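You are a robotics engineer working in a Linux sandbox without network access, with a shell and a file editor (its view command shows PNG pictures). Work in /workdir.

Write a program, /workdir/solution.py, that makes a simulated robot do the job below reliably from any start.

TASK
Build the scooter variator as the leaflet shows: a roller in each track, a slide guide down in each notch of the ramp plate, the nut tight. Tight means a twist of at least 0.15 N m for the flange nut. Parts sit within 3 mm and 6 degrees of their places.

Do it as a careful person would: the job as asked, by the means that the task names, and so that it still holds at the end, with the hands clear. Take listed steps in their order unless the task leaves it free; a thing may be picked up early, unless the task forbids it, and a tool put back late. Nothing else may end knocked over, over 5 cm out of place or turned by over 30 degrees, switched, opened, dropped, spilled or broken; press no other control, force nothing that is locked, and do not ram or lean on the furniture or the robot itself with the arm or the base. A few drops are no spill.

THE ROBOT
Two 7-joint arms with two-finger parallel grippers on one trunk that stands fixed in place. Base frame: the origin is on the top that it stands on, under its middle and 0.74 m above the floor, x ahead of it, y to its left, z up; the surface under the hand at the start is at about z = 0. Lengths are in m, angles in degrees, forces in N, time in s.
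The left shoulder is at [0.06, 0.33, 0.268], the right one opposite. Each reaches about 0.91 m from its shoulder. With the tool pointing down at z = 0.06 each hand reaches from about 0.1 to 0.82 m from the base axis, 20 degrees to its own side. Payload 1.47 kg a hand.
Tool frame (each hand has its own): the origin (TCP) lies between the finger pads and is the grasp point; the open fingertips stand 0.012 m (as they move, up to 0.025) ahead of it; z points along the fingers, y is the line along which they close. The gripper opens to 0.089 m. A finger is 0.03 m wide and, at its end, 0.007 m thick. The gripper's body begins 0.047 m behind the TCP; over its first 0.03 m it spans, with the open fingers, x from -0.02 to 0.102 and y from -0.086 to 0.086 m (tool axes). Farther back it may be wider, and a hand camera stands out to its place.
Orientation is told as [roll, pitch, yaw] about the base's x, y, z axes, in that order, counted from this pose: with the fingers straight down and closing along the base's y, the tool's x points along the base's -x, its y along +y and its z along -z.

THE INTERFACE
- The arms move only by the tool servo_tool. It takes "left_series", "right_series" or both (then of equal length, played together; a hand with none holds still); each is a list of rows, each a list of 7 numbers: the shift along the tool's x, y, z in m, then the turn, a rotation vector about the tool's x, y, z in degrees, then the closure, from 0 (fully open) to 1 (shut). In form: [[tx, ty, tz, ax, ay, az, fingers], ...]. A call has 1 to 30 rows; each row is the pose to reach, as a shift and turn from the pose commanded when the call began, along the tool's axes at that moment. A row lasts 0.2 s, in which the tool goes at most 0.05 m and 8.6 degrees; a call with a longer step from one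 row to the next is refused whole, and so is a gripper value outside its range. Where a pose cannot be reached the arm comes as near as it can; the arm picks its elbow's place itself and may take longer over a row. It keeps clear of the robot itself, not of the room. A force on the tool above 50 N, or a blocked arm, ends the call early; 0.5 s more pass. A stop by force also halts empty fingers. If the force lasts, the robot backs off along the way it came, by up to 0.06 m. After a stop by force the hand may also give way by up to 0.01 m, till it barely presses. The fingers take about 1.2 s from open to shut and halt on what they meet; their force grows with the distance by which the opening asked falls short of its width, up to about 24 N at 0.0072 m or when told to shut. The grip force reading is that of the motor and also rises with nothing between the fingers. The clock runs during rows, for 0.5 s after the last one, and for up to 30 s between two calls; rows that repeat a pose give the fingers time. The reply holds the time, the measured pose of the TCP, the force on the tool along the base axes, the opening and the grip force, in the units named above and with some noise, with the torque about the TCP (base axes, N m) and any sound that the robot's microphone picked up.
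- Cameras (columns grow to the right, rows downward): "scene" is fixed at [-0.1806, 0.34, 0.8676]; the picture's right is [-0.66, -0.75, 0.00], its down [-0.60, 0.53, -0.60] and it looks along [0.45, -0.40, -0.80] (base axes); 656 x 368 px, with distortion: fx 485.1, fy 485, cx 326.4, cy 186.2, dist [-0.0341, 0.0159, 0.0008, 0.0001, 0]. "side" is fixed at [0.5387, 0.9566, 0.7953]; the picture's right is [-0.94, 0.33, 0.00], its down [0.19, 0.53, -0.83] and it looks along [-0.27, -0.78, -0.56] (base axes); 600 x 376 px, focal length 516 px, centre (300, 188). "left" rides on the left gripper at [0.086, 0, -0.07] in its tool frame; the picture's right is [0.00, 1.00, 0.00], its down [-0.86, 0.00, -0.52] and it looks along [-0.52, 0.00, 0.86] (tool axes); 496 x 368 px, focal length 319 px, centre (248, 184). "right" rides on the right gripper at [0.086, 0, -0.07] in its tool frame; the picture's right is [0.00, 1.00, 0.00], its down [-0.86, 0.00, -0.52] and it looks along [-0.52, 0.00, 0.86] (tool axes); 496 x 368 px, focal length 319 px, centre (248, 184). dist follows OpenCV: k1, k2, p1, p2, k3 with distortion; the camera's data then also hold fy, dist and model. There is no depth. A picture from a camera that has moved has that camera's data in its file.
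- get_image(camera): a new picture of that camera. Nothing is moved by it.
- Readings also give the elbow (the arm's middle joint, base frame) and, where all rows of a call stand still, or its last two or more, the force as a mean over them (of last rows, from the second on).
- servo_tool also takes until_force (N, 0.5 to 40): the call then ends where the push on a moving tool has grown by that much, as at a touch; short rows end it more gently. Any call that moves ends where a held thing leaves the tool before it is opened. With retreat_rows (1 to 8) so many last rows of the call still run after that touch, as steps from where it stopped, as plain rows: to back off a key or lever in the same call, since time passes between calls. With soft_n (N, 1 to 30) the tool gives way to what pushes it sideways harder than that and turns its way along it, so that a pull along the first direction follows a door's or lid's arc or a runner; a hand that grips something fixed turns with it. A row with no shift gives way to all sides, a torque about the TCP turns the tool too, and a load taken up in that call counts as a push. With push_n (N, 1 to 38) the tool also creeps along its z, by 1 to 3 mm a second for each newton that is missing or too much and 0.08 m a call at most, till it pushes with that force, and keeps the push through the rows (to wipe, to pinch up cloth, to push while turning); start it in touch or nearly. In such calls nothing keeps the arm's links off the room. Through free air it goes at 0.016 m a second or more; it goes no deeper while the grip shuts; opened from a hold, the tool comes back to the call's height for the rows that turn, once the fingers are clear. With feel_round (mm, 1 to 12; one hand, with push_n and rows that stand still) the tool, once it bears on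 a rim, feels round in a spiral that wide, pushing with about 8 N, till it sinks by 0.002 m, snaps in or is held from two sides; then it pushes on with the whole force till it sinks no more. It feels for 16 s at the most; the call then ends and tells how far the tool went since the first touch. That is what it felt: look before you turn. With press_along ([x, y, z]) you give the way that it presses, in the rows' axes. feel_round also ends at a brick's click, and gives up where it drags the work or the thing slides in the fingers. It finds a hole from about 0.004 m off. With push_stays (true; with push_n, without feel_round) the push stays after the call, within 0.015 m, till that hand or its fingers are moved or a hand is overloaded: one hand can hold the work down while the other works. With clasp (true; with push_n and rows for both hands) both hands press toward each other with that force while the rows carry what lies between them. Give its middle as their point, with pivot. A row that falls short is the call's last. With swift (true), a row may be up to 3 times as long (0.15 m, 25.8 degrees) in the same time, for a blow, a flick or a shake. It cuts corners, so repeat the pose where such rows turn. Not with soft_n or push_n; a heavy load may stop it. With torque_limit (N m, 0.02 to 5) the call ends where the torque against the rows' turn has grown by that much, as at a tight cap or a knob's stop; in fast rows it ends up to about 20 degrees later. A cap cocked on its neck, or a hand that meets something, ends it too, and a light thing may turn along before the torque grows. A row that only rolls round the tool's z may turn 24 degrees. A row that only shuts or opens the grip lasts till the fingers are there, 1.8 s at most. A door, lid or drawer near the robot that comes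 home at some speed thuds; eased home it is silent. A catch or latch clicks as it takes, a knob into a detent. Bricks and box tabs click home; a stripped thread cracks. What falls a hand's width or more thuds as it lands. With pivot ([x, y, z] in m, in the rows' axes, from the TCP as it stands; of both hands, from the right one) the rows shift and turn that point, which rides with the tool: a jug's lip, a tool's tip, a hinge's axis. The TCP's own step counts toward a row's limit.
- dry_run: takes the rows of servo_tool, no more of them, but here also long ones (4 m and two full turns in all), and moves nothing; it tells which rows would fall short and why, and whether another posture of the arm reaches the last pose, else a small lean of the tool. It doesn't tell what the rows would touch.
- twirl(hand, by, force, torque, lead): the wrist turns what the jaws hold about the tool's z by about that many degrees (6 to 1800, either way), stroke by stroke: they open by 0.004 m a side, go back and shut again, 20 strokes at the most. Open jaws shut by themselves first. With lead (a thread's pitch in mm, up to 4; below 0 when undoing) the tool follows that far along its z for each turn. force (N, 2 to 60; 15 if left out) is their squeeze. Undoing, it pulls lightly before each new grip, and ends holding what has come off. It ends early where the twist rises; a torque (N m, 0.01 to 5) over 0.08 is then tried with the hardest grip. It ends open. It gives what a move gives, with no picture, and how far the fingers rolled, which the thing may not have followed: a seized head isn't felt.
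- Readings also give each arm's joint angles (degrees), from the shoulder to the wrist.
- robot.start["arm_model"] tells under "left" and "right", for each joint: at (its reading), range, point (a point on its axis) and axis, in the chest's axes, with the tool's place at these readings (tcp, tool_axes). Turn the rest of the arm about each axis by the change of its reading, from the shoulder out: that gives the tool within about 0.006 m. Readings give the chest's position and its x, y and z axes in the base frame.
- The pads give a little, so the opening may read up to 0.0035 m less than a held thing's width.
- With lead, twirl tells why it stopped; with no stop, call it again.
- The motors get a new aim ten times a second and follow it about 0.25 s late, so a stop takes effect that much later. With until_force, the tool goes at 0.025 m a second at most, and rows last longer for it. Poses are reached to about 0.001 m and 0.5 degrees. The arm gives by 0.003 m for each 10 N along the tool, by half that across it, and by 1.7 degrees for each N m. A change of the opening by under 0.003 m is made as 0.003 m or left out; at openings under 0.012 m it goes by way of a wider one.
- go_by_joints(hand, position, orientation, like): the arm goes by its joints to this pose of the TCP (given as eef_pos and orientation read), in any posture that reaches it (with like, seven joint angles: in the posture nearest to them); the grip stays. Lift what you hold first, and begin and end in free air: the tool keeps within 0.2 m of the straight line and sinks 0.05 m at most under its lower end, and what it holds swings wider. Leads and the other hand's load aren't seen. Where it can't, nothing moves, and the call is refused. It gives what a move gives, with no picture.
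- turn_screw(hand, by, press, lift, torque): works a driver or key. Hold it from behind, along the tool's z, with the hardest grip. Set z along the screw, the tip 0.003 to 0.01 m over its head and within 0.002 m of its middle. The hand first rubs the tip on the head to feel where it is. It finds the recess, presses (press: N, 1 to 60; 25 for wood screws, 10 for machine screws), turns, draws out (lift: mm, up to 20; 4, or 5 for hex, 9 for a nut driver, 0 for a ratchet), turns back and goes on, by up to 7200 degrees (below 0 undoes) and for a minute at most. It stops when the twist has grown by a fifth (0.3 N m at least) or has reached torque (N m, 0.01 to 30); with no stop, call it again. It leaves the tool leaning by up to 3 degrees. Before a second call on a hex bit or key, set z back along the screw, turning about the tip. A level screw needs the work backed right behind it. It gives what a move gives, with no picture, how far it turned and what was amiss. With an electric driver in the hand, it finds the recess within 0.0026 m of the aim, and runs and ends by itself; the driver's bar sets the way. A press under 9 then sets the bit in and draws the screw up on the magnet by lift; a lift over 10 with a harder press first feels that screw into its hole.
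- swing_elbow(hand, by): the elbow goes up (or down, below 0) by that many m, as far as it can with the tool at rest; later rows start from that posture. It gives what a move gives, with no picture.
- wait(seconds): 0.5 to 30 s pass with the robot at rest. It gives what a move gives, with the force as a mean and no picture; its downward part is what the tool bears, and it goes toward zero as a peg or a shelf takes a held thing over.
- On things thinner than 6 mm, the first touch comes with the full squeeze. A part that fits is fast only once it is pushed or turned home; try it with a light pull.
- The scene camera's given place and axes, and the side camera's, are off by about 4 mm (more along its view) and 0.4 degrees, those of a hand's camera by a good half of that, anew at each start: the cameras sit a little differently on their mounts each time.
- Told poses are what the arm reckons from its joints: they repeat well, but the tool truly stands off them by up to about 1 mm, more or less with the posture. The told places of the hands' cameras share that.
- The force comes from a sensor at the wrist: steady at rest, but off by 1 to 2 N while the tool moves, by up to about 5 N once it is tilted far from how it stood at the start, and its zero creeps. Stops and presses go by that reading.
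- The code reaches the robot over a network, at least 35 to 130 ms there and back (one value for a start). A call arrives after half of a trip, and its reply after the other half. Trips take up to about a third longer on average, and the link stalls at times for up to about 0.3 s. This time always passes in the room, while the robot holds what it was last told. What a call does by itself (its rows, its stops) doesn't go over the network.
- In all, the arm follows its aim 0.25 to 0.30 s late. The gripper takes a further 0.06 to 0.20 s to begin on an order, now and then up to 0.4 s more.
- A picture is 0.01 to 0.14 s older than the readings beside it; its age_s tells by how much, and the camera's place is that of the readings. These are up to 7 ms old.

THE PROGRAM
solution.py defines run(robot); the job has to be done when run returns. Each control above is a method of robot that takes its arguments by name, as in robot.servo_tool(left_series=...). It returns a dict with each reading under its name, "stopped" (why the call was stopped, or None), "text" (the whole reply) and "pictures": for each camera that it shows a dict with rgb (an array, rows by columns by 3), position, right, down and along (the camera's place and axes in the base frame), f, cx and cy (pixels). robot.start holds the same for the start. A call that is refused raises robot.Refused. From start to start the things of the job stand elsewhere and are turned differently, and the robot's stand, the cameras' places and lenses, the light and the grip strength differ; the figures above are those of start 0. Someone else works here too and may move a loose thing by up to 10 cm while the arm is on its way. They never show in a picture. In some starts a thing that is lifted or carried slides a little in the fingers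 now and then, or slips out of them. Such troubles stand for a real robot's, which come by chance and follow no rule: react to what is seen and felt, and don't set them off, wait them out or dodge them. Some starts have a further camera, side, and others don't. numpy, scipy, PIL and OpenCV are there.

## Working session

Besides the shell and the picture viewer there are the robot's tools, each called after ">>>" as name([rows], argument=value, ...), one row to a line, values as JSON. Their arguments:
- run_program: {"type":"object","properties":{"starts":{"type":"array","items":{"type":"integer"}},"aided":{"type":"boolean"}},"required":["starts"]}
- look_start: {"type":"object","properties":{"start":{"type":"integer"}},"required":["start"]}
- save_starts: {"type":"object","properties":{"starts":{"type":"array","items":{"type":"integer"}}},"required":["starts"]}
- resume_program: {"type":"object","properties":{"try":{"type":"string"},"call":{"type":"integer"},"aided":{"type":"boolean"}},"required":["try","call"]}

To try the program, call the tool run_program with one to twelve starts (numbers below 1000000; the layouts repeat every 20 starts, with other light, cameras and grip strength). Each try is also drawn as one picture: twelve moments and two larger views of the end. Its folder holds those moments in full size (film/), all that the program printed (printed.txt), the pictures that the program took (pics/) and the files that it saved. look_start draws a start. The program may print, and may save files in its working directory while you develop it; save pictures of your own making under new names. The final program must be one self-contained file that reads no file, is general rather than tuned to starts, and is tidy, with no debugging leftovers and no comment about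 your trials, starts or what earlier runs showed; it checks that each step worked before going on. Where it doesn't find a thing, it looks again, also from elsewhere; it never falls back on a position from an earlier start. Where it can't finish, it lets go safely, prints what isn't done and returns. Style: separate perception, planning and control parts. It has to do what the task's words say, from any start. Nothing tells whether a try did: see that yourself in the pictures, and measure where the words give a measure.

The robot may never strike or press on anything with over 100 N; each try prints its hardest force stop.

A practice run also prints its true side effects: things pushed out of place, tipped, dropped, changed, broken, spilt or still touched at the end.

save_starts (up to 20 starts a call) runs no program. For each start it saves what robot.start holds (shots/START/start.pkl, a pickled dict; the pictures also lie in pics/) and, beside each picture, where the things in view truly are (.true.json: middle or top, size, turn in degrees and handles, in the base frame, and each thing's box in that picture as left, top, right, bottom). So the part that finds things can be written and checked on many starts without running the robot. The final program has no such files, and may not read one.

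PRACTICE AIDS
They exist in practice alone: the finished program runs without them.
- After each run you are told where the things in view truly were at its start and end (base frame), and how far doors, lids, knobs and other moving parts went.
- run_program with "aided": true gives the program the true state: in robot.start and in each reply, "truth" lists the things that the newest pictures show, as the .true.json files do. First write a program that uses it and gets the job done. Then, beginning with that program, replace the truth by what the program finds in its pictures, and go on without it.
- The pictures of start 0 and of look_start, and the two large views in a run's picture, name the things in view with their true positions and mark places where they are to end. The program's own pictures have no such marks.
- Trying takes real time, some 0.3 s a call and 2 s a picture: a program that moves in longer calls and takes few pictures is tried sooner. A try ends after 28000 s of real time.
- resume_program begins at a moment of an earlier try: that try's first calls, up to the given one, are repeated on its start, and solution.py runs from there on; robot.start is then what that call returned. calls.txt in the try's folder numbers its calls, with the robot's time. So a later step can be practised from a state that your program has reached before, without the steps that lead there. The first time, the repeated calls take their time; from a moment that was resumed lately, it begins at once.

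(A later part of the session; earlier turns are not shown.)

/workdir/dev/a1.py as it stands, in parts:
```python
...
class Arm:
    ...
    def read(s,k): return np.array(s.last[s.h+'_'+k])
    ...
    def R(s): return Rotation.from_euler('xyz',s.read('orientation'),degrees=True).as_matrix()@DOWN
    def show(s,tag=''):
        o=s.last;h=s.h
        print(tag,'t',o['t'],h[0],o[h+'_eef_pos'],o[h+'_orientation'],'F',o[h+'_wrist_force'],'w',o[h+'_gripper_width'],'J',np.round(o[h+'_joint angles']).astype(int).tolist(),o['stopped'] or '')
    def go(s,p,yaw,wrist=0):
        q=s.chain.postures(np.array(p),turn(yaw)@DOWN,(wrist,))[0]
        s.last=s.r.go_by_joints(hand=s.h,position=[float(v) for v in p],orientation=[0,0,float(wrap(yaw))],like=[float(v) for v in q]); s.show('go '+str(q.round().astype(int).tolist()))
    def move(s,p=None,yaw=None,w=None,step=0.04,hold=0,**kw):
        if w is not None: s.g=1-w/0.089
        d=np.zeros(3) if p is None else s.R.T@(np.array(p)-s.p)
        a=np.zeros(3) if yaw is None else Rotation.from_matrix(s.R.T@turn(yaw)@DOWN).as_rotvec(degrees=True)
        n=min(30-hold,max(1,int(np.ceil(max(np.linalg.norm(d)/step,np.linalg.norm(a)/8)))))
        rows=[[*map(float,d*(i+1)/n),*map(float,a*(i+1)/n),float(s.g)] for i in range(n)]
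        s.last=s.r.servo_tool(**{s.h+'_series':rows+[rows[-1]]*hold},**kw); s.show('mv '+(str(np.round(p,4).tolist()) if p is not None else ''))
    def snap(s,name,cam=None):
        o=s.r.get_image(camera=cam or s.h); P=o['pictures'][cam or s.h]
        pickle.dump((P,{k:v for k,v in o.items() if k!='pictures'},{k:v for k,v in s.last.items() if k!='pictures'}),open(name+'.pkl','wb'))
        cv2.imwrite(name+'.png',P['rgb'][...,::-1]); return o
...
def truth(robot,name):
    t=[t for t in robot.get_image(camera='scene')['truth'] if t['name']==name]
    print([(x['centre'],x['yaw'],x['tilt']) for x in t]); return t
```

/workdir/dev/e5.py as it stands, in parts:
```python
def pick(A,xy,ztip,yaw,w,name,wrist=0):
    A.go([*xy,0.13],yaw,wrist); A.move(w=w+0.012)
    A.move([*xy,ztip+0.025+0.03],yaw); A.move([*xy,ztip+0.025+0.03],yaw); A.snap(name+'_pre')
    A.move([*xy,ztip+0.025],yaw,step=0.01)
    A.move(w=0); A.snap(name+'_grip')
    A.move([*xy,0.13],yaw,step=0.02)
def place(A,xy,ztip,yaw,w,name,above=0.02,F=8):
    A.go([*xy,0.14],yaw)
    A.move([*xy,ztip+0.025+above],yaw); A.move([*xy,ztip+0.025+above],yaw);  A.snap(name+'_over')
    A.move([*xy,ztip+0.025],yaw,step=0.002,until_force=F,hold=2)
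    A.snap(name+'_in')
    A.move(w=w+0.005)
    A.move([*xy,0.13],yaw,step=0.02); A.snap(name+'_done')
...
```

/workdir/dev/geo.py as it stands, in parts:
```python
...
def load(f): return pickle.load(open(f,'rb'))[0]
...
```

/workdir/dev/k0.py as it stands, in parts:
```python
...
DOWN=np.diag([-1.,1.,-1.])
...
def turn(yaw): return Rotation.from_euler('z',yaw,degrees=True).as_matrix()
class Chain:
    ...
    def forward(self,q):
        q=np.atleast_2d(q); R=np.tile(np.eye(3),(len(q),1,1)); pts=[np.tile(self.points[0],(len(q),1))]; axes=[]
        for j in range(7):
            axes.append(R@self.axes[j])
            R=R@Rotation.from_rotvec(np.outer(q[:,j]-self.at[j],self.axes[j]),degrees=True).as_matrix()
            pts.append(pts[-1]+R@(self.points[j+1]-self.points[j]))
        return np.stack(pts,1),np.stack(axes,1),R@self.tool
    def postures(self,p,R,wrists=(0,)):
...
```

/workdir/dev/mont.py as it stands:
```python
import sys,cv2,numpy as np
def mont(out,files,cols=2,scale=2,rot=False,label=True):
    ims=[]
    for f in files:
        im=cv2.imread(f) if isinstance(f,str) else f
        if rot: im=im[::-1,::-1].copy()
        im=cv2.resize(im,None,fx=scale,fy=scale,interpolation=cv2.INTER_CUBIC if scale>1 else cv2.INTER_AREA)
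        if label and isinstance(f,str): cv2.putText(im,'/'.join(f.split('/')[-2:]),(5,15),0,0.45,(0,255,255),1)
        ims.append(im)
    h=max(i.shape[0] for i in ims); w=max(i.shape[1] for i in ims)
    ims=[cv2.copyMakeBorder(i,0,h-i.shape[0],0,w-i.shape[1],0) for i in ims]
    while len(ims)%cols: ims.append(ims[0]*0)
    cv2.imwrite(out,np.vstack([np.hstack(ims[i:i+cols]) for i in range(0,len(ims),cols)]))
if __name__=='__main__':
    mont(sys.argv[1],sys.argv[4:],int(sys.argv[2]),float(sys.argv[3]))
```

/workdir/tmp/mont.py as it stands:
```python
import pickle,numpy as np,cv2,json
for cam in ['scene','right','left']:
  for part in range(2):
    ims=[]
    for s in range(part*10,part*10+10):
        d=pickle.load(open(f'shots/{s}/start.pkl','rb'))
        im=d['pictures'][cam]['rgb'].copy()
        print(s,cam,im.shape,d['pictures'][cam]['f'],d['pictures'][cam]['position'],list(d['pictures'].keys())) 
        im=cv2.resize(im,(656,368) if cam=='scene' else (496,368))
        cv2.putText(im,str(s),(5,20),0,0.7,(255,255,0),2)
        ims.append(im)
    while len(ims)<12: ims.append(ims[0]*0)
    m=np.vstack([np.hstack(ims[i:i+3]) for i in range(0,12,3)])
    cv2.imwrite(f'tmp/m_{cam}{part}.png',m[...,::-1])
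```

```bash
cd /workdir; cat > tmp/t5.py <<'E'
import sys; sys.path.insert(0,'dev')
from k0 import *
np.set_printoptions(precision=3,suppress=True,linewidth=160)
st=pickle.load(open('shots/0/start.pkl','rb'))
C=Chain(st,'right')
def path(a,b):
    q=np.linspace(a,b,11); pts,ax,T=C.forward(q)
    print(np.round(a),np.round(b))
    for i in range(11): print('   tcp',pts[i,7],'z',T[i][:,2],'elbow',pts[i,3])
path(np.array([76, -16, -47, 142, 165, -50, -130.]),np.array([20, -46, 0, 167, 0, 59, 31.]))
for p in [(0.33,-0.2,0.15),(0.36,-0.15,0.13)]:
  for w in (165,-165):
    path(C.postures(np.array(p),turn(169)@DOWN,(w,))[0],C.postures(np.array(p),turn(169)@DOWN,(0,))[0])
E
python3 tmp/t5.py
```

```text
[  76.  -16.  -47.  142.  165.  -50. -130.] [ 20. -46.   0. 167.   0.  59.  31.]
   tcp [ 0.279 -0.248  0.15 ] z [-0.001  0.003 -1.   ] elbow [ 0.086 -0.384  0.559]
   tcp [ 0.348 -0.267  0.148] z [ 0.273  0.016 -0.962] elbow [ 0.074 -0.397  0.558]
   tcp [ 0.412 -0.267  0.167] z [ 0.498  0.098 -0.862] elbow [ 0.059 -0.408  0.555]
   tcp [ 0.458 -0.247  0.199] z [ 0.638  0.234 -0.733] elbow [ 0.042 -0.417  0.552]
   tcp [ 0.479 -0.215  0.235] z [ 0.677  0.396 -0.62 ] elbow [ 0.023 -0.423  0.548]
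   tcp [ 0.474 -0.177  0.261] z [ 0.621  0.547 -0.561] elbow [ 0.002 -0.426  0.544]
   tcp [ 0.446 -0.145  0.269] z [ 0.498  0.645 -0.58 ] elbow [-0.019 -0.425  0.539]
   tcp [ 0.404 -0.129  0.254] z [ 0.344  0.652 -0.676] elbow [-0.041 -0.422  0.533]
   tcp [ 0.358 -0.139  0.222] z [ 0.197  0.544 -0.816] elbow [-0.062 -0.415  0.526]
   tcp [ 0.316 -0.18   0.183] z [ 0.081  0.318 -0.945] elbow [-0.084 -0.404  0.518]
   tcp [ 0.281 -0.25   0.152] z [-0. -0. -1.] elbow [-0.104 -0.39   0.509]
[ 130.  -12.  -97.  129.  165.  -51. -126.] [ 26. -28.  -0. 157.   0.  51.  37.]
   tcp [ 0.33 -0.2   0.15] z [-0. -0. -1.] elbow [ 0.142 -0.347  0.554]
   tcp [ 0.395 -0.22   0.143] z [ 0.243  0.012 -0.97 ] elbow [ 0.138 -0.361  0.554]
   tcp [ 0.455 -0.219  0.155] z [ 0.447  0.094 -0.89 ] elbow [ 0.13  -0.374  0.554]
   tcp [ 0.5   -0.201  0.181] z [ 0.58   0.23  -0.781] elbow [ 0.118 -0.387  0.554]
   tcp [ 0.522 -0.17   0.213] z [ 0.624  0.392 -0.676] elbow [ 0.103 -0.397  0.555]
   tcp [ 0.519 -0.134  0.242] z [ 0.578  0.541 -0.611] elbow [ 0.084 -0.404  0.555]
   tcp [ 0.493 -0.102  0.255] z [ 0.463  0.64  -0.613] elbow [ 0.064 -0.407  0.555]
   tcp [ 0.452 -0.085  0.248] z [ 0.316  0.651 -0.69 ] elbow [ 0.042 -0.405  0.555]
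   tcp [ 0.406 -0.093  0.221] z [ 0.175  0.549 -0.817] elbow [ 0.019 -0.399  0.555]
   tcp [ 0.363 -0.132  0.183] z [ 0.066  0.325 -0.943] elbow [-0.003 -0.387  0.553]
   tcp [ 0.33 -0.2   0.15] z [ 0.  0. -1.] elbow [-0.023 -0.37   0.551]
[ -78.  -12.   97.  129. -165.  -51. -160.] [ 26. -28.  -0. 157.   0.  51.  37.]
   tcp [ 0.33 -0.2   0.15] z [-0. -0. -1.] elbow [ 0.098 -0.256  0.554]
   tcp [ 0.355 -0.137  0.143] z [ 0.16   0.183 -0.97 ] elbow [ 0.085 -0.25   0.554]
   tcp [ 0.392 -0.09   0.155] z [ 0.352  0.291 -0.89 ] elbow [ 0.069 -0.248  0.554]
   tcp [ 0.435 -0.066  0.181] z [ 0.542  0.311 -0.781] elbow [ 0.052 -0.25   0.554]
   tcp [ 0.473 -0.068  0.213] z [ 0.695  0.245 -0.676] elbow [ 0.034 -0.255  0.555]
   tcp [ 0.5   -0.093  0.242] z [ 0.783  0.116 -0.611] elbow [ 0.017 -0.265  0.555]
   tcp [ 0.508 -0.133  0.255] z [ 0.789 -0.035 -0.613] elbow [ 0.002 -0.28   0.555]
   tcp [ 0.496 -0.176  0.248] z [ 0.707 -0.158 -0.69 ] elbow [-0.01  -0.298  0.555]
   tcp [ 0.46  -0.207  0.221] z [ 0.539 -0.205 -0.817] elbow [-0.019 -0.32   0.555]
   tcp [ 0.404 -0.217  0.183] z [ 0.296 -0.15  -0.943] elbow [-0.024 -0.344  0.553]
   tcp [ 0.33 -0.2   0.15] z [ 0.  0. -1.] elbow [-0.023 -0.37   0.551]
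[  -6.   17.   44.  119.  165.  -50. -123.] [ 31. -15.  -0. 150.   0.  45.  42.]
   tcp [ 0.36 -0.15  0.13] z [-0.  0. -1.] elbow [ 0.183 -0.307  0.538]
   tcp [ 0.428 -0.176  0.128] z [ 0.27  -0.049 -0.962] elbow [ 0.169 -0.301  0.543]
   tcp [ 0.488 -0.181  0.146] z [ 0.485 -0.013 -0.875] elbow [ 0.154 -0.298  0.548]
   tcp [ 0.532 -0.165  0.171] z [ 0.617  0.093 -0.781] elbow [ 0.139 -0.296  0.553]
   tcp [ 0.552 -0.134  0.195] z [ 0.656  0.234 -0.718] elbow [ 0.124 -0.297  0.557]
   tcp [ 0.549 -0.099  0.208] z [ 0.609  0.367 -0.703] elbow [ 0.108 -0.299  0.56 ]
   tcp [ 0.525 -0.071  0.207] z [ 0.497  0.453 -0.74 ] elbow [ 0.093 -0.304  0.563]
   tcp [ 0.487 -0.058  0.194] z [ 0.35   0.463 -0.815] elbow [ 0.079 -0.311  0.564]
   tcp [ 0.441 -0.067  0.172] z [ 0.2    0.384 -0.901] elbow [ 0.065 -0.319  0.565]
   tcp [ 0.397 -0.098  0.149] z [ 0.076  0.223 -0.972] elbow [ 0.052 -0.33   0.565]
   tcp [ 0.36 -0.15  0.13] z [ 0.  0. -1.] elbow [ 0.04  -0.342  0.565]
[  68.   17.  -44.  119. -165.  -50. -153.] [ 31. -15.  -0. 150.   0.  45.  42.]
   tcp [ 0.36 -0.15  0.13] z [ 0. -0. -1.] elbow [ 0.139 -0.232  0.538]
   tcp [ 0.369 -0.078  0.128] z [ 0.083  0.261 -0.962] elbow [ 0.137 -0.247  0.543]
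   tcp [ 0.393 -0.023  0.145] z [ 0.216  0.434 -0.875] elbow [ 0.133 -0.262  0.548]
   tcp [0.428 0.008 0.171] z [ 0.372  0.501 -0.781] elbow [ 0.127 -0.276  0.553]
   tcp [0.464 0.012 0.194] z [ 0.514  0.47  -0.718] elbow [ 0.12  -0.29   0.557]
   tcp [ 0.493 -0.007  0.208] z [ 0.61   0.365 -0.703] elbow [ 0.11  -0.302  0.56 ]
   tcp [ 0.507 -0.041  0.207] z [ 0.633  0.226 -0.74 ] elbow [ 0.099 -0.313  0.563]
   tcp [ 0.501 -0.081  0.194] z [ 0.573  0.092 -0.815] elbow [ 0.086 -0.323  0.564]
   tcp [ 0.472 -0.118  0.172] z [ 0.433 -0.003 -0.901] elbow [ 0.072 -0.331  0.565]
   tcp [ 0.423 -0.142  0.149] z [ 0.232 -0.037 -0.972] elbow [ 0.057 -0.337  0.565]
   tcp [ 0.36 -0.15  0.13] z [ 0.  0. -1.] elbow [ 0.04  -0.342  0.565]
```

```bash
cd /workdir; cat > dev/e6.py <<'E'
def goq(A,q):
    pts,ax,T=A.chain.forward(q)
    A.last=A.r.go_by_joints(hand=A.h,position=pts[0,7].tolist(),orientation=Rotation.from_matrix(T[0]@DOWN).as_euler('xyz',degrees=True).tolist(),like=q.tolist()); A.show('goq '+str(q.round().astype(int).tolist()))
def run(robot):
    L=Arm(robot,'left'); R=Arm(robot,'right')
    C=np.array([0.305,-0.010]); R.g=1
    yaw=169
    a=R.chain.postures(np.array([0.22,-0.16,0.15]),turn(yaw)@DOWN,(165,))[0]; b=R.chain.postures(np.array([0.26,-0.12,0.15]),turn(yaw)@DOWN,(0,))[0]
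    for q in np.linspace(a,b,4): goq(R,q)
    place(R,C,0.055,60+90,0.028,'plate',above=0.035)
    truth(robot,'ramp plate')
    pick(R,[0.3017,-0.1172],0.009,58-180,0.016,'guide0')
    place(R,C+0.0415*np.array([0.5,0.866]),0.057,60-180,0.016,'guide0')
    truth(robot,'slide guide')
    R.go([0.33,-0.39,0.25],180)
    pick(L,[0.379,0.148],0.009,114,0.016,'guide1')
    place(L,C+0.0415*np.array([-1,0]),0.057,180,0.016,'guide1')
    truth(robot,'slide guide')
    pick(L,[0.387,0.188],0.009,-32+180,0.016,'guide2')
    place(L,C+0.0415*np.array([0.5,-0.866]),0.057,-60,0.016,'guide2')
    truth(robot,'slide guide')
    L.go([0.33,0.39,0.25],180)
    pick(R,[0.4325,-0.025],0.003,-1,0.019,'nut')
    R.go([*C,0.14],-60)
    R.move([*C,0.003+0.025+0.077+0.005],-60); R.move([*C,0.003+0.025+0.077+0.005],-60); R.snap('nut_over')
    R.move([*C,0.003+0.025+0.066],-60,step=0.001,until_force=4,hold=2); R.snap('nut_on')
    truth(robot,'flange nut')
E
cat dev/k0.py dev/a1.py dev/model0.py dev/e5.py dev/e6.py > solution.py
```

```text
(no output)
```

>>> resume_program(try="007_start0", call=125, aided=true)

```text
start 0: the program crashed; ended at 176 s after 3 calls; force stops 0; side effects: va plate is still touched; picture: runs/008_start0/film.png
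truly, at the start (base frame, m): steel sleeve middle [0.141, 0.016, 0.021], turned -122.0 degrees; roller weight middle [0.232, 0.224, 0.016], turned 2.0 degrees; roller weight middle [0.233, 0.18, 0.016], turned 2.0 degrees; roller weight middle [0.235, 0.136, 0.016], turned 2.0 degrees; roller weight middle [0.289, 0.226, 0.016], turned -178.0 degrees; roller weight middle [0.291, 0.182, 0.016], turned -178.0 degrees; roller weight middle [0.292, 0.138, 0.016], turned -178.0 degrees; ramp plate middle [0.257, -0.235, 0.007], turned 82.0 degrees; slide guide middle [0.302, -0.117, 0.009], turned 58.0 degrees; slide guide middle [0.379, 0.148, 0.009], turned 114.0 degrees; slide guide middle [0.387, 0.188, 0.009], turned 148.0 degrees; flange nut middle [0.433, -0.025, 0.006], turned -31.0 degrees; leaflet middle [0.566, -0.015, 0.133], turned -90.0 degrees; roller board middle [0.262, 0.181, 0.004], turned -88.0 degrees; new brake pad middle [0.345, 0.556, 0.031], turned -90.0 degrees
truly, at the end (base frame, m): steel sleeve middle [0.305, -0.01, 0.029], turned -126.0 degrees; roller weight middle [0.281, 0.004, 0.04], turned 150.0 degrees; roller weight middle [0.306, 0.018, 0.04], turned 90.0 degrees; roller weight middle [0.329, 0.004, 0.04], turned -149.0 degrees; roller weight middle [0.329, -0.024, 0.04], turned -29.0 degrees; roller weight middle [0.305, -0.037, 0.04], turned -88.0 degrees; roller weight middle [0.281, -0.024, 0.04], turned 30.0 degrees; ramp plate middle [0.412, -0.061, 0.188], turned 81.0 degrees; slide guide middle [0.302, -0.117, 0.009], turned 58.0 degrees; slide guide middle [0.379, 0.148, 0.009], turned 114.0 degrees; slide guide middle [0.387, 0.188, 0.009], turned 148.0 degrees; flange nut middle [0.433, -0.025, 0.006], turned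 -31.0 degrees; leaflet middle [0.566, -0.015, 0.133], turned -90.0 degrees; roller board middle [0.262, 0.181, 0.004], turned -88.0 degrees; new brake pad middle [0.345, 0.556, 0.031], turned -90.0 degrees; pad stand middle [0.345, 0.58, 0.01], turned -90.0 degrees
goq [102, -16, -47, 142, 165, -50, -103] t 173.6 r [0.2196, -0.1601, 0.1496] [0.1, 0.0, 169.0] F [-0.5, -0.1, -2.3] w 0.028 J [102, -16, -47, 142, 165, -50, -103] 
goq [83, -21, -31, 148, 110, -16, -49] t 175.6 r [0.4005, -0.0718, 0.2051] [-40.0, 19.5, 154.8] F [-1.1, 0.1, -2.5] w 0.028 J [84, -21, -32, 148, 109, -16, -48] 
Traceback (most recent call last):
  File "solution.py", line 119, in run
    for q in np.linspace(a,b,4): goq(R,q)
                                 ~~~^^^^^
  File "solution.py", line 113, in goq
    A.last=A.r.go_by_joints(hand=A.h,position=pts[0,7].tolist(),orientation=Rotation.from_matrix(T[0]@DOWN).as_euler('xyz',degrees=True).tolist(),like=q.tolist()); A.show('goq '+str(q.round().astype(int).tolist()))
           ~~~~~~~~~~~~~~~~^^^^^^^^^^^^^^^^^^^^^^^^^^^^^^^^^^^^^^^^^^^^^^^^^^^^^^^^^^^^^^^^^^^^^^^^^^^^^^^^^^^^^^^^^^^^^^^^^^^^^^^^^^^^^^^^^^^^^^^^^^^^^^^^^^^^^^^
Refused: it found no way there; nothing moved
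```

```bash
cd /workdir; cat > dev/e7.py <<'E'
def run(robot):
    L=Arm(robot,'left'); R=Arm(robot,'right')
    C=np.array([0.305,-0.010]); R.g=1
    yaw=169
    print(robot.start['left_eef_pos'],robot.start['left_joint angles'],robot.start['left_elbow'])
    a=R.chain.postures(np.array([0.22,-0.16,0.15]),turn(yaw)@DOWN,(165,))[0]; b=R.chain.postures(np.array([0.26,-0.12,0.15]),turn(yaw)@DOWN,(0,))[0]
    for q in np.linspace(a,b,13)[5:]:
        try: goq(R,q)
        except robot.Refused as e: print(q.round(),R.chain.forward(q)[0][0,7].round(3),e)
E
cat dev/k0.py dev/a1.py dev/model0.py dev/e5.py dev/e6.py dev/e7.py > solution.py; tail -3 runs/008_start0/calls.txt
```

```text
125 172.3 s go_by_joints
126 173.6 s go_by_joints
127 175.6 s go_by_joints
```

>>> resume_program(try="008_start0", call=127, aided=true)

```text
start 0: the program ran to its end; ended at 184 s after 8 calls; force stops 0; side effects: va plate is still touched; picture: runs/009_start0/film.png
truly, at the start (base frame, m): steel sleeve middle [0.141, 0.016, 0.021], turned -122.0 degrees; roller weight middle [0.232, 0.224, 0.016], turned 2.0 degrees; roller weight middle [0.233, 0.18, 0.016], turned 2.0 degrees; roller weight middle [0.235, 0.136, 0.016], turned 2.0 degrees; roller weight middle [0.289, 0.226, 0.016], turned -178.0 degrees; roller weight middle [0.291, 0.182, 0.016], turned -178.0 degrees; roller weight middle [0.292, 0.138, 0.016], turned -178.0 degrees; ramp plate middle [0.257, -0.235, 0.007], turned 82.0 degrees; slide guide middle [0.302, -0.117, 0.009], turned 58.0 degrees; slide guide middle [0.379, 0.148, 0.009], turned 114.0 degrees; slide guide middle [0.387, 0.188, 0.009], turned 148.0 degrees; flange nut middle [0.433, -0.025, 0.006], turned -31.0 degrees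; leaflet middle [0.566, -0.015, 0.133], turned -90.0 degrees; roller board middle [0.262, 0.181, 0.004], turned -88.0 degrees; new brake pad middle [0.345, 0.556, 0.031], turned -90.0 degrees
truly, at the end (base frame, m): steel sleeve middle [0.305, -0.01, 0.029], turned -126.0 degrees; roller weight middle [0.281, 0.004, 0.04], turned 150.0 degrees; roller weight middle [0.306, 0.018, 0.04], turned 90.0 degrees; roller weight middle [0.329, 0.004, 0.04], turned -149.0 degrees; roller weight middle [0.329, -0.024, 0.04], turned -29.0 degrees; roller weight middle [0.305, -0.037, 0.04], turned -88.0 degrees; roller weight middle [0.281, -0.024, 0.04], turned 30.0 degrees; ramp plate middle [0.26, -0.12, 0.127], turned 79.0 degrees; slide guide middle [0.302, -0.117, 0.009], turned 58.0 degrees; slide guide middle [0.379, 0.148, 0.009], turned 114.0 degrees; slide guide middle [0.387, 0.188, 0.009], turned 148.0 degrees; flange nut middle [0.433, -0.025, 0.006], turned -31.0 degrees; roller board middle [0.262, 0.181, 0.004], turned -88.0 degrees; leaflet middle [0.566, -0.015, 0.133], turned -90.0 degrees; new brake pad middle [0.345, 0.556, 0.031], turned -90.0 degrees; pad stand middle [0.345, 0.58, 0.01], turned -90.0 degrees
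[0.3, 0.3002, 0.2501] [43.4, -55.2, -26.1, 150.9, -21.6, 82.0, -149.0] [-0.0791, 0.4941, 0.4741]
goq [79, -22, -27, 149, 96, -8, -36] t 176.7 r [0.404, -0.0381, 0.2287] [-47.0, 17.3, 157.4] F [-0.9, 0.2, -2.0] w 0.028 J [75, -21, -24, 149, 97, -6, -36] 
goq [74, -23, -23, 150, 82, 1, -23] t 177.7 r [0.3923, -0.0093, 0.2468] [-50.6, 14.1, 162.1] F [-0.7, -0.1, -1.9] w 0.028 J [72, -23, -22, 150, 85, 2, -24] 
goq [70, -24, -19, 152, 69, 9, -9] t 178.8 r [0.3671, 0.0102, 0.2513] [-49.9, 9.9, 168.3] F [-0.7, 0.2, -2.3] w 0.028 J [68, -24, -18, 152, 70, 10, -10] 
goq [65, -26, -16, 153, 55, 18, 4] t 179.9 r [0.3353, 0.0176, 0.2431] [-46.0, 5.6, 174.1] F [-0.8, 0.0, -2.2] w 0.028 J [64, -25, -15, 153, 56, 18, 3] 
goq [60, -27, -12, 154, 41, 26, 17] t 181.0 r [0.3035, 0.008, 0.2247] [-38.4, 0.8, 177.4] F [-0.8, -0.1, -2.1] w 0.028 J [59, -27, -10, 154, 42, 27, 16] 
goq [56, -28, -8, 156, 28, 35, 31] t 182.1 r [0.2781, -0.0189, 0.1979] [-27.5, -2.5, 177.9] F [-0.7, -0.1, -2.1] w 0.028 J [54, -28, -6, 156, 28, 35, 30] 
goq [51, -29, -4, 157, 14, 43, 44] t 183.2 r [0.263, -0.0624, 0.1707] [-14.0, -3.4, 174.6] F [-0.4, 0.3, -2.1] w 0.028 J [49, -29, -2, 157, 15, 44, 43] 
goq [46, -31, 0, 159, 0, 52, 57] t 184.3 r [0.2604, -0.1198, 0.1497] [-0.1, -0.3, 168.8] F [-0.1, -0.5, -2.6] w 0.028 J [44, -30, 2, 158, 1, 52, 56]
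```

```bash
cd /workdir; python3 - <<'E'
s=open('dev/e6.py').read()
a=s.index("    a=R.chain"); b=s.index("    place(R,C,0.055")
open('dev/e8.py','w').write(s[:a]+s[b:])
E
cat dev/k0.py dev/a1.py dev/model0.py dev/e5.py dev/e8.py > solution.py; tail -1 runs/009_start0/calls.txt
```

```text
135 184.3 s go_by_joints
```

>>> resume_program(try="009_start0", call=135, aided=true)

```text
start 0: the program ran to its end; ended at 283 s after 85 calls; force stops 0; side effects: va nut is still touched; picture: runs/010_start0/film.png
truly, at the start (base frame, m): steel sleeve middle [0.141, 0.016, 0.021], turned -122.0 degrees; roller weight middle [0.232, 0.224, 0.016], turned 2.0 degrees; roller weight middle [0.233, 0.18, 0.016], turned 2.0 degrees; roller weight middle [0.235, 0.136, 0.016], turned 2.0 degrees; roller weight middle [0.289, 0.226, 0.016], turned -178.0 degrees; roller weight middle [0.291, 0.182, 0.016], turned -178.0 degrees; roller weight middle [0.292, 0.138, 0.016], turned -178.0 degrees; ramp plate middle [0.257, -0.235, 0.007], turned 82.0 degrees; slide guide middle [0.302, -0.117, 0.009], turned 58.0 degrees; slide guide middle [0.379, 0.148, 0.009], turned 114.0 degrees; slide guide middle [0.387, 0.188, 0.009], turned 148.0 degrees; flange nut middle [0.433, -0.025, 0.006], turned -31.0 degrees; leaflet middle [0.566, -0.015, 0.133], turned -90.0 degrees; roller board middle [0.262, 0.181, 0.004], turned -88.0 degrees; new brake pad middle [0.345, 0.556, 0.031], turned -90.0 degrees
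truly, at the end (base frame, m): steel sleeve middle [0.305, -0.01, 0.029], turned -126.0 degrees; roller weight middle [0.281, 0.004, 0.04], turned 150.0 degrees; roller weight middle [0.306, 0.018, 0.04], turned 90.0 degrees; roller weight middle [0.329, 0.004, 0.04], turned -150.0 degrees; roller weight middle [0.329, -0.024, 0.04], turned -29.0 degrees; roller weight middle [0.281, -0.024, 0.04], turned 30.0 degrees; ramp plate middle [0.305, -0.01, 0.057], turned 64.0 degrees; slide guide middle [0.324, 0.027, 0.06], turned 60.0 degrees; slide guide middle [0.264, -0.014, 0.062], turned -180.0 degrees; slide guide middle [0.328, -0.045, 0.06], turned -60.0 degrees; flange nut middle [0.305, -0.01, 0.077], turned -90.0 degrees; roller board middle [0.262, 0.181, 0.004], turned -88.0 degrees; leaflet middle [0.566, -0.015, 0.133], turned -90.0 degrees; pad stand middle [0.345, 0.58, 0.01], turned -90.0 degrees; new brake pad middle [0.345, 0.604, 0.031], turned 90.0 degrees; leaflet middle [0.573, 0.67, 0.133], turned -90.0 degrees
3261, -0.0458, 0.0868] [-0.3, -0.3, -60.1] F [0.5, 0.6, 0.7] w 0.016 J [54, 10, 1, 130, 0, 40, 174] stopped in row 12 (left hand): the force on the tool changed by as much as was asked; the commanded pose now lies on the row's line, as far along as the tool got
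mv  t 259.3 l [0.3261, -0.0458, 0.0868] [-0.3, -0.3, -60.1] F [0.7, 0.1, -0.7] w 0.0212 J [54, 10, 1, 130, 0, 40, 174] 
mv [0.3258, -0.0459, 0.13] t 260.7 l [0.3259, -0.0463, 0.1301] [0.0, 0.0, -60.0] F [0.2, 0.4, -0.3] w 0.0212 J [54, 6, 1, 127, 0, 47, 175] 
[([0.324, 0.027, 0.06], 60.0, 23), ([0.264, -0.014, 0.062], -180.0, 34), ([0.328, -0.045, 0.06], -60.0, 20)]
go [-13, -40, 0, 148, 0, 73, -13] t 265.3 l [0.3291, 0.39, 0.2498] [0.1, 0.0, -179.9] F [0.4, 0.0, -0.5] w 0.0212 J [-12, -40, 0, 148, 0, 73, -12] 
go [39, 9, 0, 123, 0, 48, -140] t 268.6 r [0.4321, -0.0244, 0.13] [0.1, -0.1, -0.8] F [-0.1, -0.5, -0.3] w 0.0212 J [37, 9, 2, 123, 0, 48, -140] 
mv  t 269.6 r [0.4322, -0.0246, 0.1299] [0.1, -0.1, -0.8] F [-0.2, -0.4, -0.2] w 0.0312 J [37, 9, 2, 123, 0, 48, -140] 
mv [0.4325, -0.025, 0.058] t 270.8 r [0.4327, -0.0255, 0.0583] [-0.2, 0.1, -1.3] F [-0.2, -0.6, -0.3] w 0.0312 J [39, 17, 0, 126, 0, 37, -139] 
mv [0.4325, -0.025, 0.058] t 271.6 r [0.4324, -0.0254, 0.0575] [-0.1, 0.0, -0.8] F [-0.2, -0.3, -0.2] w 0.0312 J [39, 18, 0, 126, 0, 37, -140] 
mv [0.4325, -0.025, 0.028] t 272.9 r [0.4325, -0.024, 0.0292] [0.2, -0.2, -1.3] F [-0.3, -0.3, -0.3] w 0.0312 J [39, 21, 0, 126, 0, 32, -139] 
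mv  t 274.4 r [0.4322, -0.0242, 0.029] [0.2, -0.2, -1.3] F [-0.4, -0.3, -0.3] w 0.0188 J [39, 21, 0, 126, 0, 32, -139] 
mv [0.4325, -0.025, 0.13] t 276.4 r [0.433, -0.0253, 0.1293] [-0.1, 0.0, -0.8] F [0.0, -0.2, -0.5] w 0.0188 J [38, 10, 2, 123, 0, 48, -140] 
go [53, -6, 0, 139, 0, 47, -67] t 278.6 r [0.3051, -0.01, 0.1402] [-0.2, 0.0, -59.8] F [0.2, -0.1, -0.4] w 0.0188 J [45, -5, 7, 138, 1, 47, -68] 
mv [0.305, -0.01, 0.11] t 279.5 r [0.3053, -0.0102, 0.1099] [0.3, 0.1, -60.3] F [-0.1, -0.7, -0.6] w 0.0188 J [45, -2, 8, 141, 0, 41, -68] 
mv [0.305, -0.01, 0.11] t 280.3 r [0.3042, -0.0095, 0.1098] [-0.2, 0.0, -59.8] F [-0.3, -0.3, -0.2] w 0.0188 J [45, -2, 8, 140, 0, 42, -68] 
mv [0.305, -0.01, 0.094] t 283.3 r [0.3051, -0.01, 0.1005] [-0.2, 0.0, -59.8] F [-0.1, 0.1, 0.1] w 0.0188 J [45, -1, 8, 141, 0, 40, -68] stopped in row 12 (right hand): the force on the tool changed by as much as was asked; the commanded pose now lies on the row's line, as far along as the tool got
[([0.305, -0.01, 0.077], -90.0, 0)]
```

```bash
cd /workdir; cut -c1-190 runs/010_start0/printed.txt | head -62; cd runs/010_start0; python3 ../../dev/mont.py ../../tmp/a.png 4 1 plate_over.png plate_in.png plate_done.png guide0_pre.png guide0_grip.png guide0_over.png guide0_in.png guide0_done.png guide1_grip.png guide1_over.png guide1_in.png guide1_done.png guide2_grip.png guide2_over.png guide2_in.png guide2_done.png
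```

```text
go [53, -6, 0, 139, 0, 47, 83] t 185.6 r [0.3051, -0.0094, 0.1397] [0.1, -0.1, 150.0] F [0.5, 0.4, -2.5] w 0.028 J [52, -5, 0, 138, 0, 47, 82] 
mv [0.305, -0.01, 0.115] t 186.4 r [0.3052, -0.0109, 0.1154] [-0.1, 0.2, 149.8] F [-0.4, 0.0, -2.7] w 0.028 J [52, -3, 0, 140, 0, 42, 83] 
mv [0.305, -0.01, 0.115] t 187.3 r [0.3047, -0.0097, 0.1147] [0.0, 0.2, 150.4] F [-0.5, -0.4, -2.3] w 0.028 J [52, -3, 0, 140, 0, 42, 82] 
mv [0.305, -0.01, 0.08] t 192.0 r [0.3056, -0.01, 0.0819] [-0.1, -0.3, 149.8] F [0.9, -2.2, 1.8] w 0.028 J [52, 2, 1, 142, 0, 36, 82] 
mv  t 193.5 r [0.3055, -0.0102, 0.082] [0.0, -0.3, 149.9] F [-0.4, -0.1, -0.2] w 0.0324 J [52, 2, 1, 142, 0, 36, 82] 
mv [0.305, -0.01, 0.13] t 194.8 r [0.3042, -0.0096, 0.1286] [-0.2, 0.2, 149.9] F [-0.5, -0.3, -0.4] w 0.0324 J [52, -4, 1, 140, 0, 44, 83] 
[([0.305, -0.01, 0.057], 63.0, 0)]
go [41, -20, 0, 155, 0, 46, -17] t 197.8 r [0.3016, -0.1176, 0.1298] [0.2, 0.1, -122.0] F [-0.5, -0.1, -0.4] w 0.0324 J [40, -21, 1, 155, 0, 45, -17] 
mv  t 198.8 r [0.3016, -0.1175, 0.1297] [0.2, 0.1, -122.0] F [-0.5, -0.1, -0.5] w 0.0276 J [40, -20, 1, 155, 0, 46, -17] 
mv [0.3017, -0.1172, 0.064] t 199.8 r [0.3008, -0.1172, 0.0642] [-0.5, -0.1, -122.0] F [-0.6, -0.1, -0.4] w 0.0276 J [40, -9, 1, 158, 1, 31, -18] 
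mv [0.3017, -0.1172, 0.064] t 200.7 r [0.3025, -0.1171, 0.0643] [0.1, -0.1, -122.0] F [-0.4, -0.2, -0.4] w 0.0276 J [40, -9, 1, 158, 0, 31, -17] 
mv [0.3017, -0.1172, 0.034] t 202.2 r [0.3013, -0.1166, 0.0339] [0.1, -0.1, -122.0] F [-0.5, -0.2, -0.2] w 0.0276 J [40, -3, 2, 159, 0, 24, -16] 
mv  t 203.6 r [0.3024, -0.1173, 0.0341] [0.1, -0.1, -122.0] F [-0.6, 0.0, -0.3] w 0.016 J [40, -3, 2, 159, 0, 24, -17] 
mv [0.3017, -0.1172, 0.13] t 205.3 r [0.3007, -0.1173, 0.1297] [0.1, 0.1, -122.0] F [-0.3, -0.2, -0.5] w 0.016 J [40, -21, 2, 155, 1, 46, -17] 
go [53, 2, 0, 130, 0, 48, -7] t 207.4 r [0.3256, 0.0248, 0.1397] [0.2, 0.0, -120.2] F [-0.5, -0.2, -0.4] w 0.016 J [51, 2, 3, 131, 0, 48, -6] 
mv [0.3258, 0.0259, 0.102] t 209.1 r [0.3258, 0.0279, 0.1026] [-0.3, 0.2, -119.7] F [-0.5, -0.2, -0.3] w 0.016 J [50, 6, 3, 132, 0, 42, -7] 
mv [0.3258, 0.0259, 0.102] t 209.9 r [0.3257, 0.0255, 0.1023] [0.2, 0.1, -120.1] F [-0.2, -0.2, -0.3] w 0.016 J [50, 6, 3, 133, -1, 41, -6] 
mv [0.3258, 0.0259, 0.082] t 213.0 r [0.3263, 0.0268, 0.0868] [0.1, -0.4, -120.1] F [-0.7, -0.5, 0.7] w 0.016 J [50, 8, 3, 132, -1, 40, -6] stopped in row 12 (right hand): the force on the t
mv  t 214.7 r [0.3263, 0.0268, 0.0867] [0.1, -0.4, -120.1] F [-0.5, -0.3, -0.2] w 0.0212 J [50, 8, 3, 132, -1, 40, -6] 
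mv [0.3258, 0.0259, 0.13] t 215.9 r [0.3257, 0.0263, 0.1305] [0.1, -0.2, -120.1] F [-0.3, -0.3, -0.4] w 0.0212 J [50, 3, 4, 131, 0, 47, -6] 
[([0.324, 0.027, 0.06], 60.0, 22), ([0.379, 0.148, 0.009], 114.0, 0), ([0.387, 0.188, 0.009], 148.0, 0)]
go [-13, -40, 0, 148, 0, 73, -12] t 218.2 r [0.3297, -0.3903, 0.2502] [-0.1, 0.2, 179.8] F [-0.4, -0.1, -0.3] w 0.0212 J [-12, -40, -1, 148, 0, 72, -12] 
go [30, -11, 0, 146, 0, 45, -36] t 221.2 l [0.3787, 0.1476, 0.1303] [-0.1, -0.2, 114.1] F [0.1, 0.4, -0.3] w 0.02 J [31, -11, -1, 146, 0, 45, -36] 
mv  t 222.3 l [0.3786, 0.1477, 0.1302] [-0.1, -0.2, 114.0] F [0.1, 0.4, -0.4] w 0.028 J [31, -11, -1, 146, 0, 45, -36] 
mv [0.379, 0.148, 0.064] t 223.3 l [0.3793, 0.148, 0.0641] [0.0, 0.0, 114.0] F [0.4, 0.4, 0.1] w 0.028 J [30, -1, -1, 150, 0, 32, -36] 
mv [0.379, 0.148, 0.064] t 224.1 l [0.3791, 0.1481, 0.0639] [-0.1, 0.0, 114.0] F [0.4, 0.3, -0.4] w 0.028 J [30, -1, -1, 150, 0, 31, -36] 
mv [0.379, 0.148, 0.034] t 225.4 l [0.3788, 0.1477, 0.0341] [0.4, 0.2, 114.0] F [0.2, 0.3, -0.2] w 0.028 J [30, 4, 0, 150, 1, 26, -37] 
mv  t 226.8 l [0.3789, 0.1478, 0.0341] [0.4, 0.2, 114.0] F [0.2, 0.2, -0.3] w 0.016 J [30, 4, 0, 150, 1, 26, -37] 
mv [0.379, 0.148, 0.13] t 228.6 l [0.3783, 0.1477, 0.13] [-0.2, 0.1, 114.0] F [0.5, 0.7, -0.7] w 0.016 J [30, -11, 0, 147, 0, 44, -36] 
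go [59, -7, 0, 140, 0, 47, 59] t 231.2 l [0.2632, -0.0098, 0.1397] [0.2, -0.2, 179.8] F [0.3, 0.5, -0.6] w 0.016 J [56, -7, 3, 140, 1, 46, 58] 
mv [0.2635, -0.01, 0.102] t 232.1 l [0.2643, -0.0098, 0.1019] [-0.1, 0.1, -179.7] F [0.2, 0.5, -1.1] w 0.016 J [56, -2, 3, 142, 0, 40, 59] 
mv [0.2635, -0.01, 0.102] t 232.9 l [0.2627, -0.0101, 0.102] [-0.1, 0.2, 179.8] F [0.4, 0.2, -0.6] w 0.016 J [56, -2, 3, 142, 0, 40, 59] 
mv [0.2635, -0.01, 0.082] t 235.9 l [0.2635, -0.0107, 0.0867] [-0.1, 0.1, 179.8] F [0.2, 0.6, 0.9] w 0.016 J [56, 0, 4, 143, 0, 37, 59] stopped in row 12 (left hand): the force on the tool c
mv  t 237.6 l [0.2635, -0.0107, 0.0867] [-0.1, 0.1, 179.8] F [0.5, 0.5, -0.1] w 0.0212 J [56, 0, 4, 143, 0, 37, 59] 
mv [0.2635, -0.01, 0.13] t 238.8 l [0.2636, -0.0104, 0.1304] [-0.1, 0.2, 179.8] F [0.2, 0.6, -0.4] w 0.0212 J [55, -6, 4, 141, 0, 45, 59] 
[([0.324, 0.027, 0.06], 60.0, 22), ([0.263, -0.012, 0.06], 180.0, 18), ([0.387, 0.188, 0.009], 148.0, 0)]
go [23, -13, 0, 148, 0, 45, -9] t 241.1 l [0.3867, 0.1887, 0.1299] [-0.1, 0.2, 148.2] F [0.1, 0.4, -0.5] w 0.0212 J [24, -14, 0, 149, 0, 44, -8] 
mv  t 242.1 l [0.3876, 0.1879, 0.1299] [-0.1, 0.2, 148.2] F [0.1, 0.3, -0.6] w 0.0284 J [24, -13, 0, 149, 0, 44, -8] 
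mv [0.387, 0.188, 0.064] t 243.1 l [0.3865, 0.1879, 0.064] [-0.1, -0.3, 147.7] F [0.2, 0.2, -0.8] w 0.0284 J [24, -3, 0, 152, 0, 32, -8] 
mv [0.387, 0.188, 0.064] t 243.9 l [0.3864, 0.1891, 0.0643] [0.1, 0.2, 148.2] F [-0.1, 0.2, -0.7] w 0.0284 J [24, -3, 0, 152, 0, 31, -9] 
mv [0.387, 0.188, 0.034] t 245.5 l [0.3873, 0.187, 0.0341] [0.1, 0.0, 148.0] F [0.3, 0.6, -0.6] w 0.0284 J [24, 3, 0, 152, 0, 25, -9] 
mv  t 246.9 l [0.3873, 0.1869, 0.0341] [0.1, 0.0, 148.0] F [0.2, 0.4, -0.4] w 0.016 J [24, 3, 0, 152, 0, 25, -9] 
mv [0.387, 0.188, 0.13] t 248.6 l [0.3871, 0.1878, 0.13] [0.1, 0.0, 148.0] F [0.7, 0.1, -0.6] w 0.016 J [23, -13, 0, 148, 0, 45, -9] 
go [55, 5, 0, 127, 0, 49, 175] t 253.0 l [0.3257, -0.0464, 0.1396] [0.2, -0.1, -60.0] F [-0.1, 0.7, -0.8] w 0.016 J [54, 5, 0, 127, 0, 48, 175] 
mv [0.3258, -0.0459, 0.102] t 253.8 l [0.3258, -0.0456, 0.1025] [0.0, 0.2, -60.0] F [0.3, 0.3, -0.8] w 0.016 J [54, 9, 0, 129, 0, 43, 175] 
mv [0.3258, -0.0459, 0.102] t 254.6 l [0.3254, -0.0457, 0.1026] [0.0, 0.2, -60.1] F [0.1, 0.1, -0.3] w 0.016 J [54, 9, 0, 129, 0, 43, 175] 
mv [0.3258, -0.0459, 0.082] t 257.7 l [0.3261, -0.0458, 0.0868] [-0.3, -0.3, -60.1] F [0.5, 0.6, 0.7] w 0.016 J [54, 10, 1, 130, 0, 40, 174] stopped in row 12 (left hand): the force on the t
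mv  t 259.3 l [0.3261, -0.0458, 0.0868] [-0.3, -0.3, -60.1] F [0.7, 0.1, -0.7] w 0.0212 J [54, 10, 1, 130, 0, 40, 174] 
mv [0.3258, -0.0459, 0.13] t 260.7 l [0.3259, -0.0463, 0.1301] [0.0, 0.0, -60.0] F [0.2, 0.4, -0.3] w 0.0212 J [54, 6, 1, 127, 0, 47, 175] 
[([0.324, 0.027, 0.06], 60.0, 23), ([0.264, -0.014, 0.062], -180.0, 34), ([0.328, -0.045, 0.06], -60.0, 20)]
go [-13, -40, 0, 148, 0, 73, -13] t 265.3 l [0.3291, 0.39, 0.2498] [0.1, 0.0, -179.9] F [0.4, 0.0, -0.5] w 0.0212 J [-12, -40, 0, 148, 0, 73, -12] 
go [39, 9, 0, 123, 0, 48, -140] t 268.6 r [0.4321, -0.0244, 0.13] [0.1, -0.1, -0.8] F [-0.1, -0.5, -0.3] w 0.0212 J [37, 9, 2, 123, 0, 48, -140] 
mv  t 269.6 r [0.4322, -0.0246, 0.1299] [0.1, -0.1, -0.8] F [-0.2, -0.4, -0.2] w 0.0312 J [37, 9, 2, 123, 0, 48, -140] 
mv [0.4325, -0.025, 0.058] t 270.8 r [0.4327, -0.0255, 0.0583] [-0.2, 0.1, -1.3] F [-0.2, -0.6, -0.3] w 0.0312 J [39, 17, 0, 126, 0, 37, -139] 
mv [0.4325, -0.025, 0.058] t 271.6 r [0.4324, -0.0254, 0.0575] [-0.1, 0.0, -0.8] F [-0.2, -0.3, -0.2] w 0.0312 J [39, 18, 0, 126, 0, 37, -140] 
mv [0.4325, -0.025, 0.028] t 272.9 r [0.4325, -0.024, 0.0292] [0.2, -0.2, -1.3] F [-0.3, -0.3, -0.3] w 0.0312 J [39, 21, 0, 126, 0, 32, -139] 
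mv  t 274.4 r [0.4322, -0.0242, 0.029] [0.2, -0.2, -1.3] F [-0.4, -0.3, -0.3] w 0.0188 J [39, 21, 0, 126, 0, 32, -139] 
mv [0.4325, -0.025, 0.13] t 276.4 r [0.433, -0.0253, 0.1293] [-0.1, 0.0, -0.8] F [0.0, -0.2, -0.5] w 0.0188 J [38, 10, 2, 123, 0, 48, -140] 
go [53, -6, 0, 139, 0, 47, -67] t 278.6 r [0.3051, -0.01, 0.1402] [-0.2, 0.0, -59.8] F [0.2, -0.1, -0.4] w 0.0188 J [45, -5, 7, 138, 1, 47, -68] 
mv [0.305, -0.01, 0.11] t 279.5 r [0.3053, -0.0102, 0.1099] [0.3, 0.1, -60.3] F [-0.1, -0.7, -0.6] w 0.0188 J [45, -2, 8, 141, 0, 41, -68] 
mv [0.305, -0.01, 0.11] t 280.3 r [0.3042, -0.0095, 0.1098] [-0.2, 0.0, -59.8] F [-0.3, -0.3, -0.2] w 0.0188 J [45, -2, 8, 140, 0, 42, -68] 
mv [0.305, -0.01, 0.094] t 283.3 r [0.3051, -0.01, 0.1005] [-0.2, 0.0, -59.8] F [-0.1, 0.1, 0.1] w 0.0188 J [45, -1, 8, 141, 0, 40, -68] stopped in row 12 (right hand): the force on the tool
```

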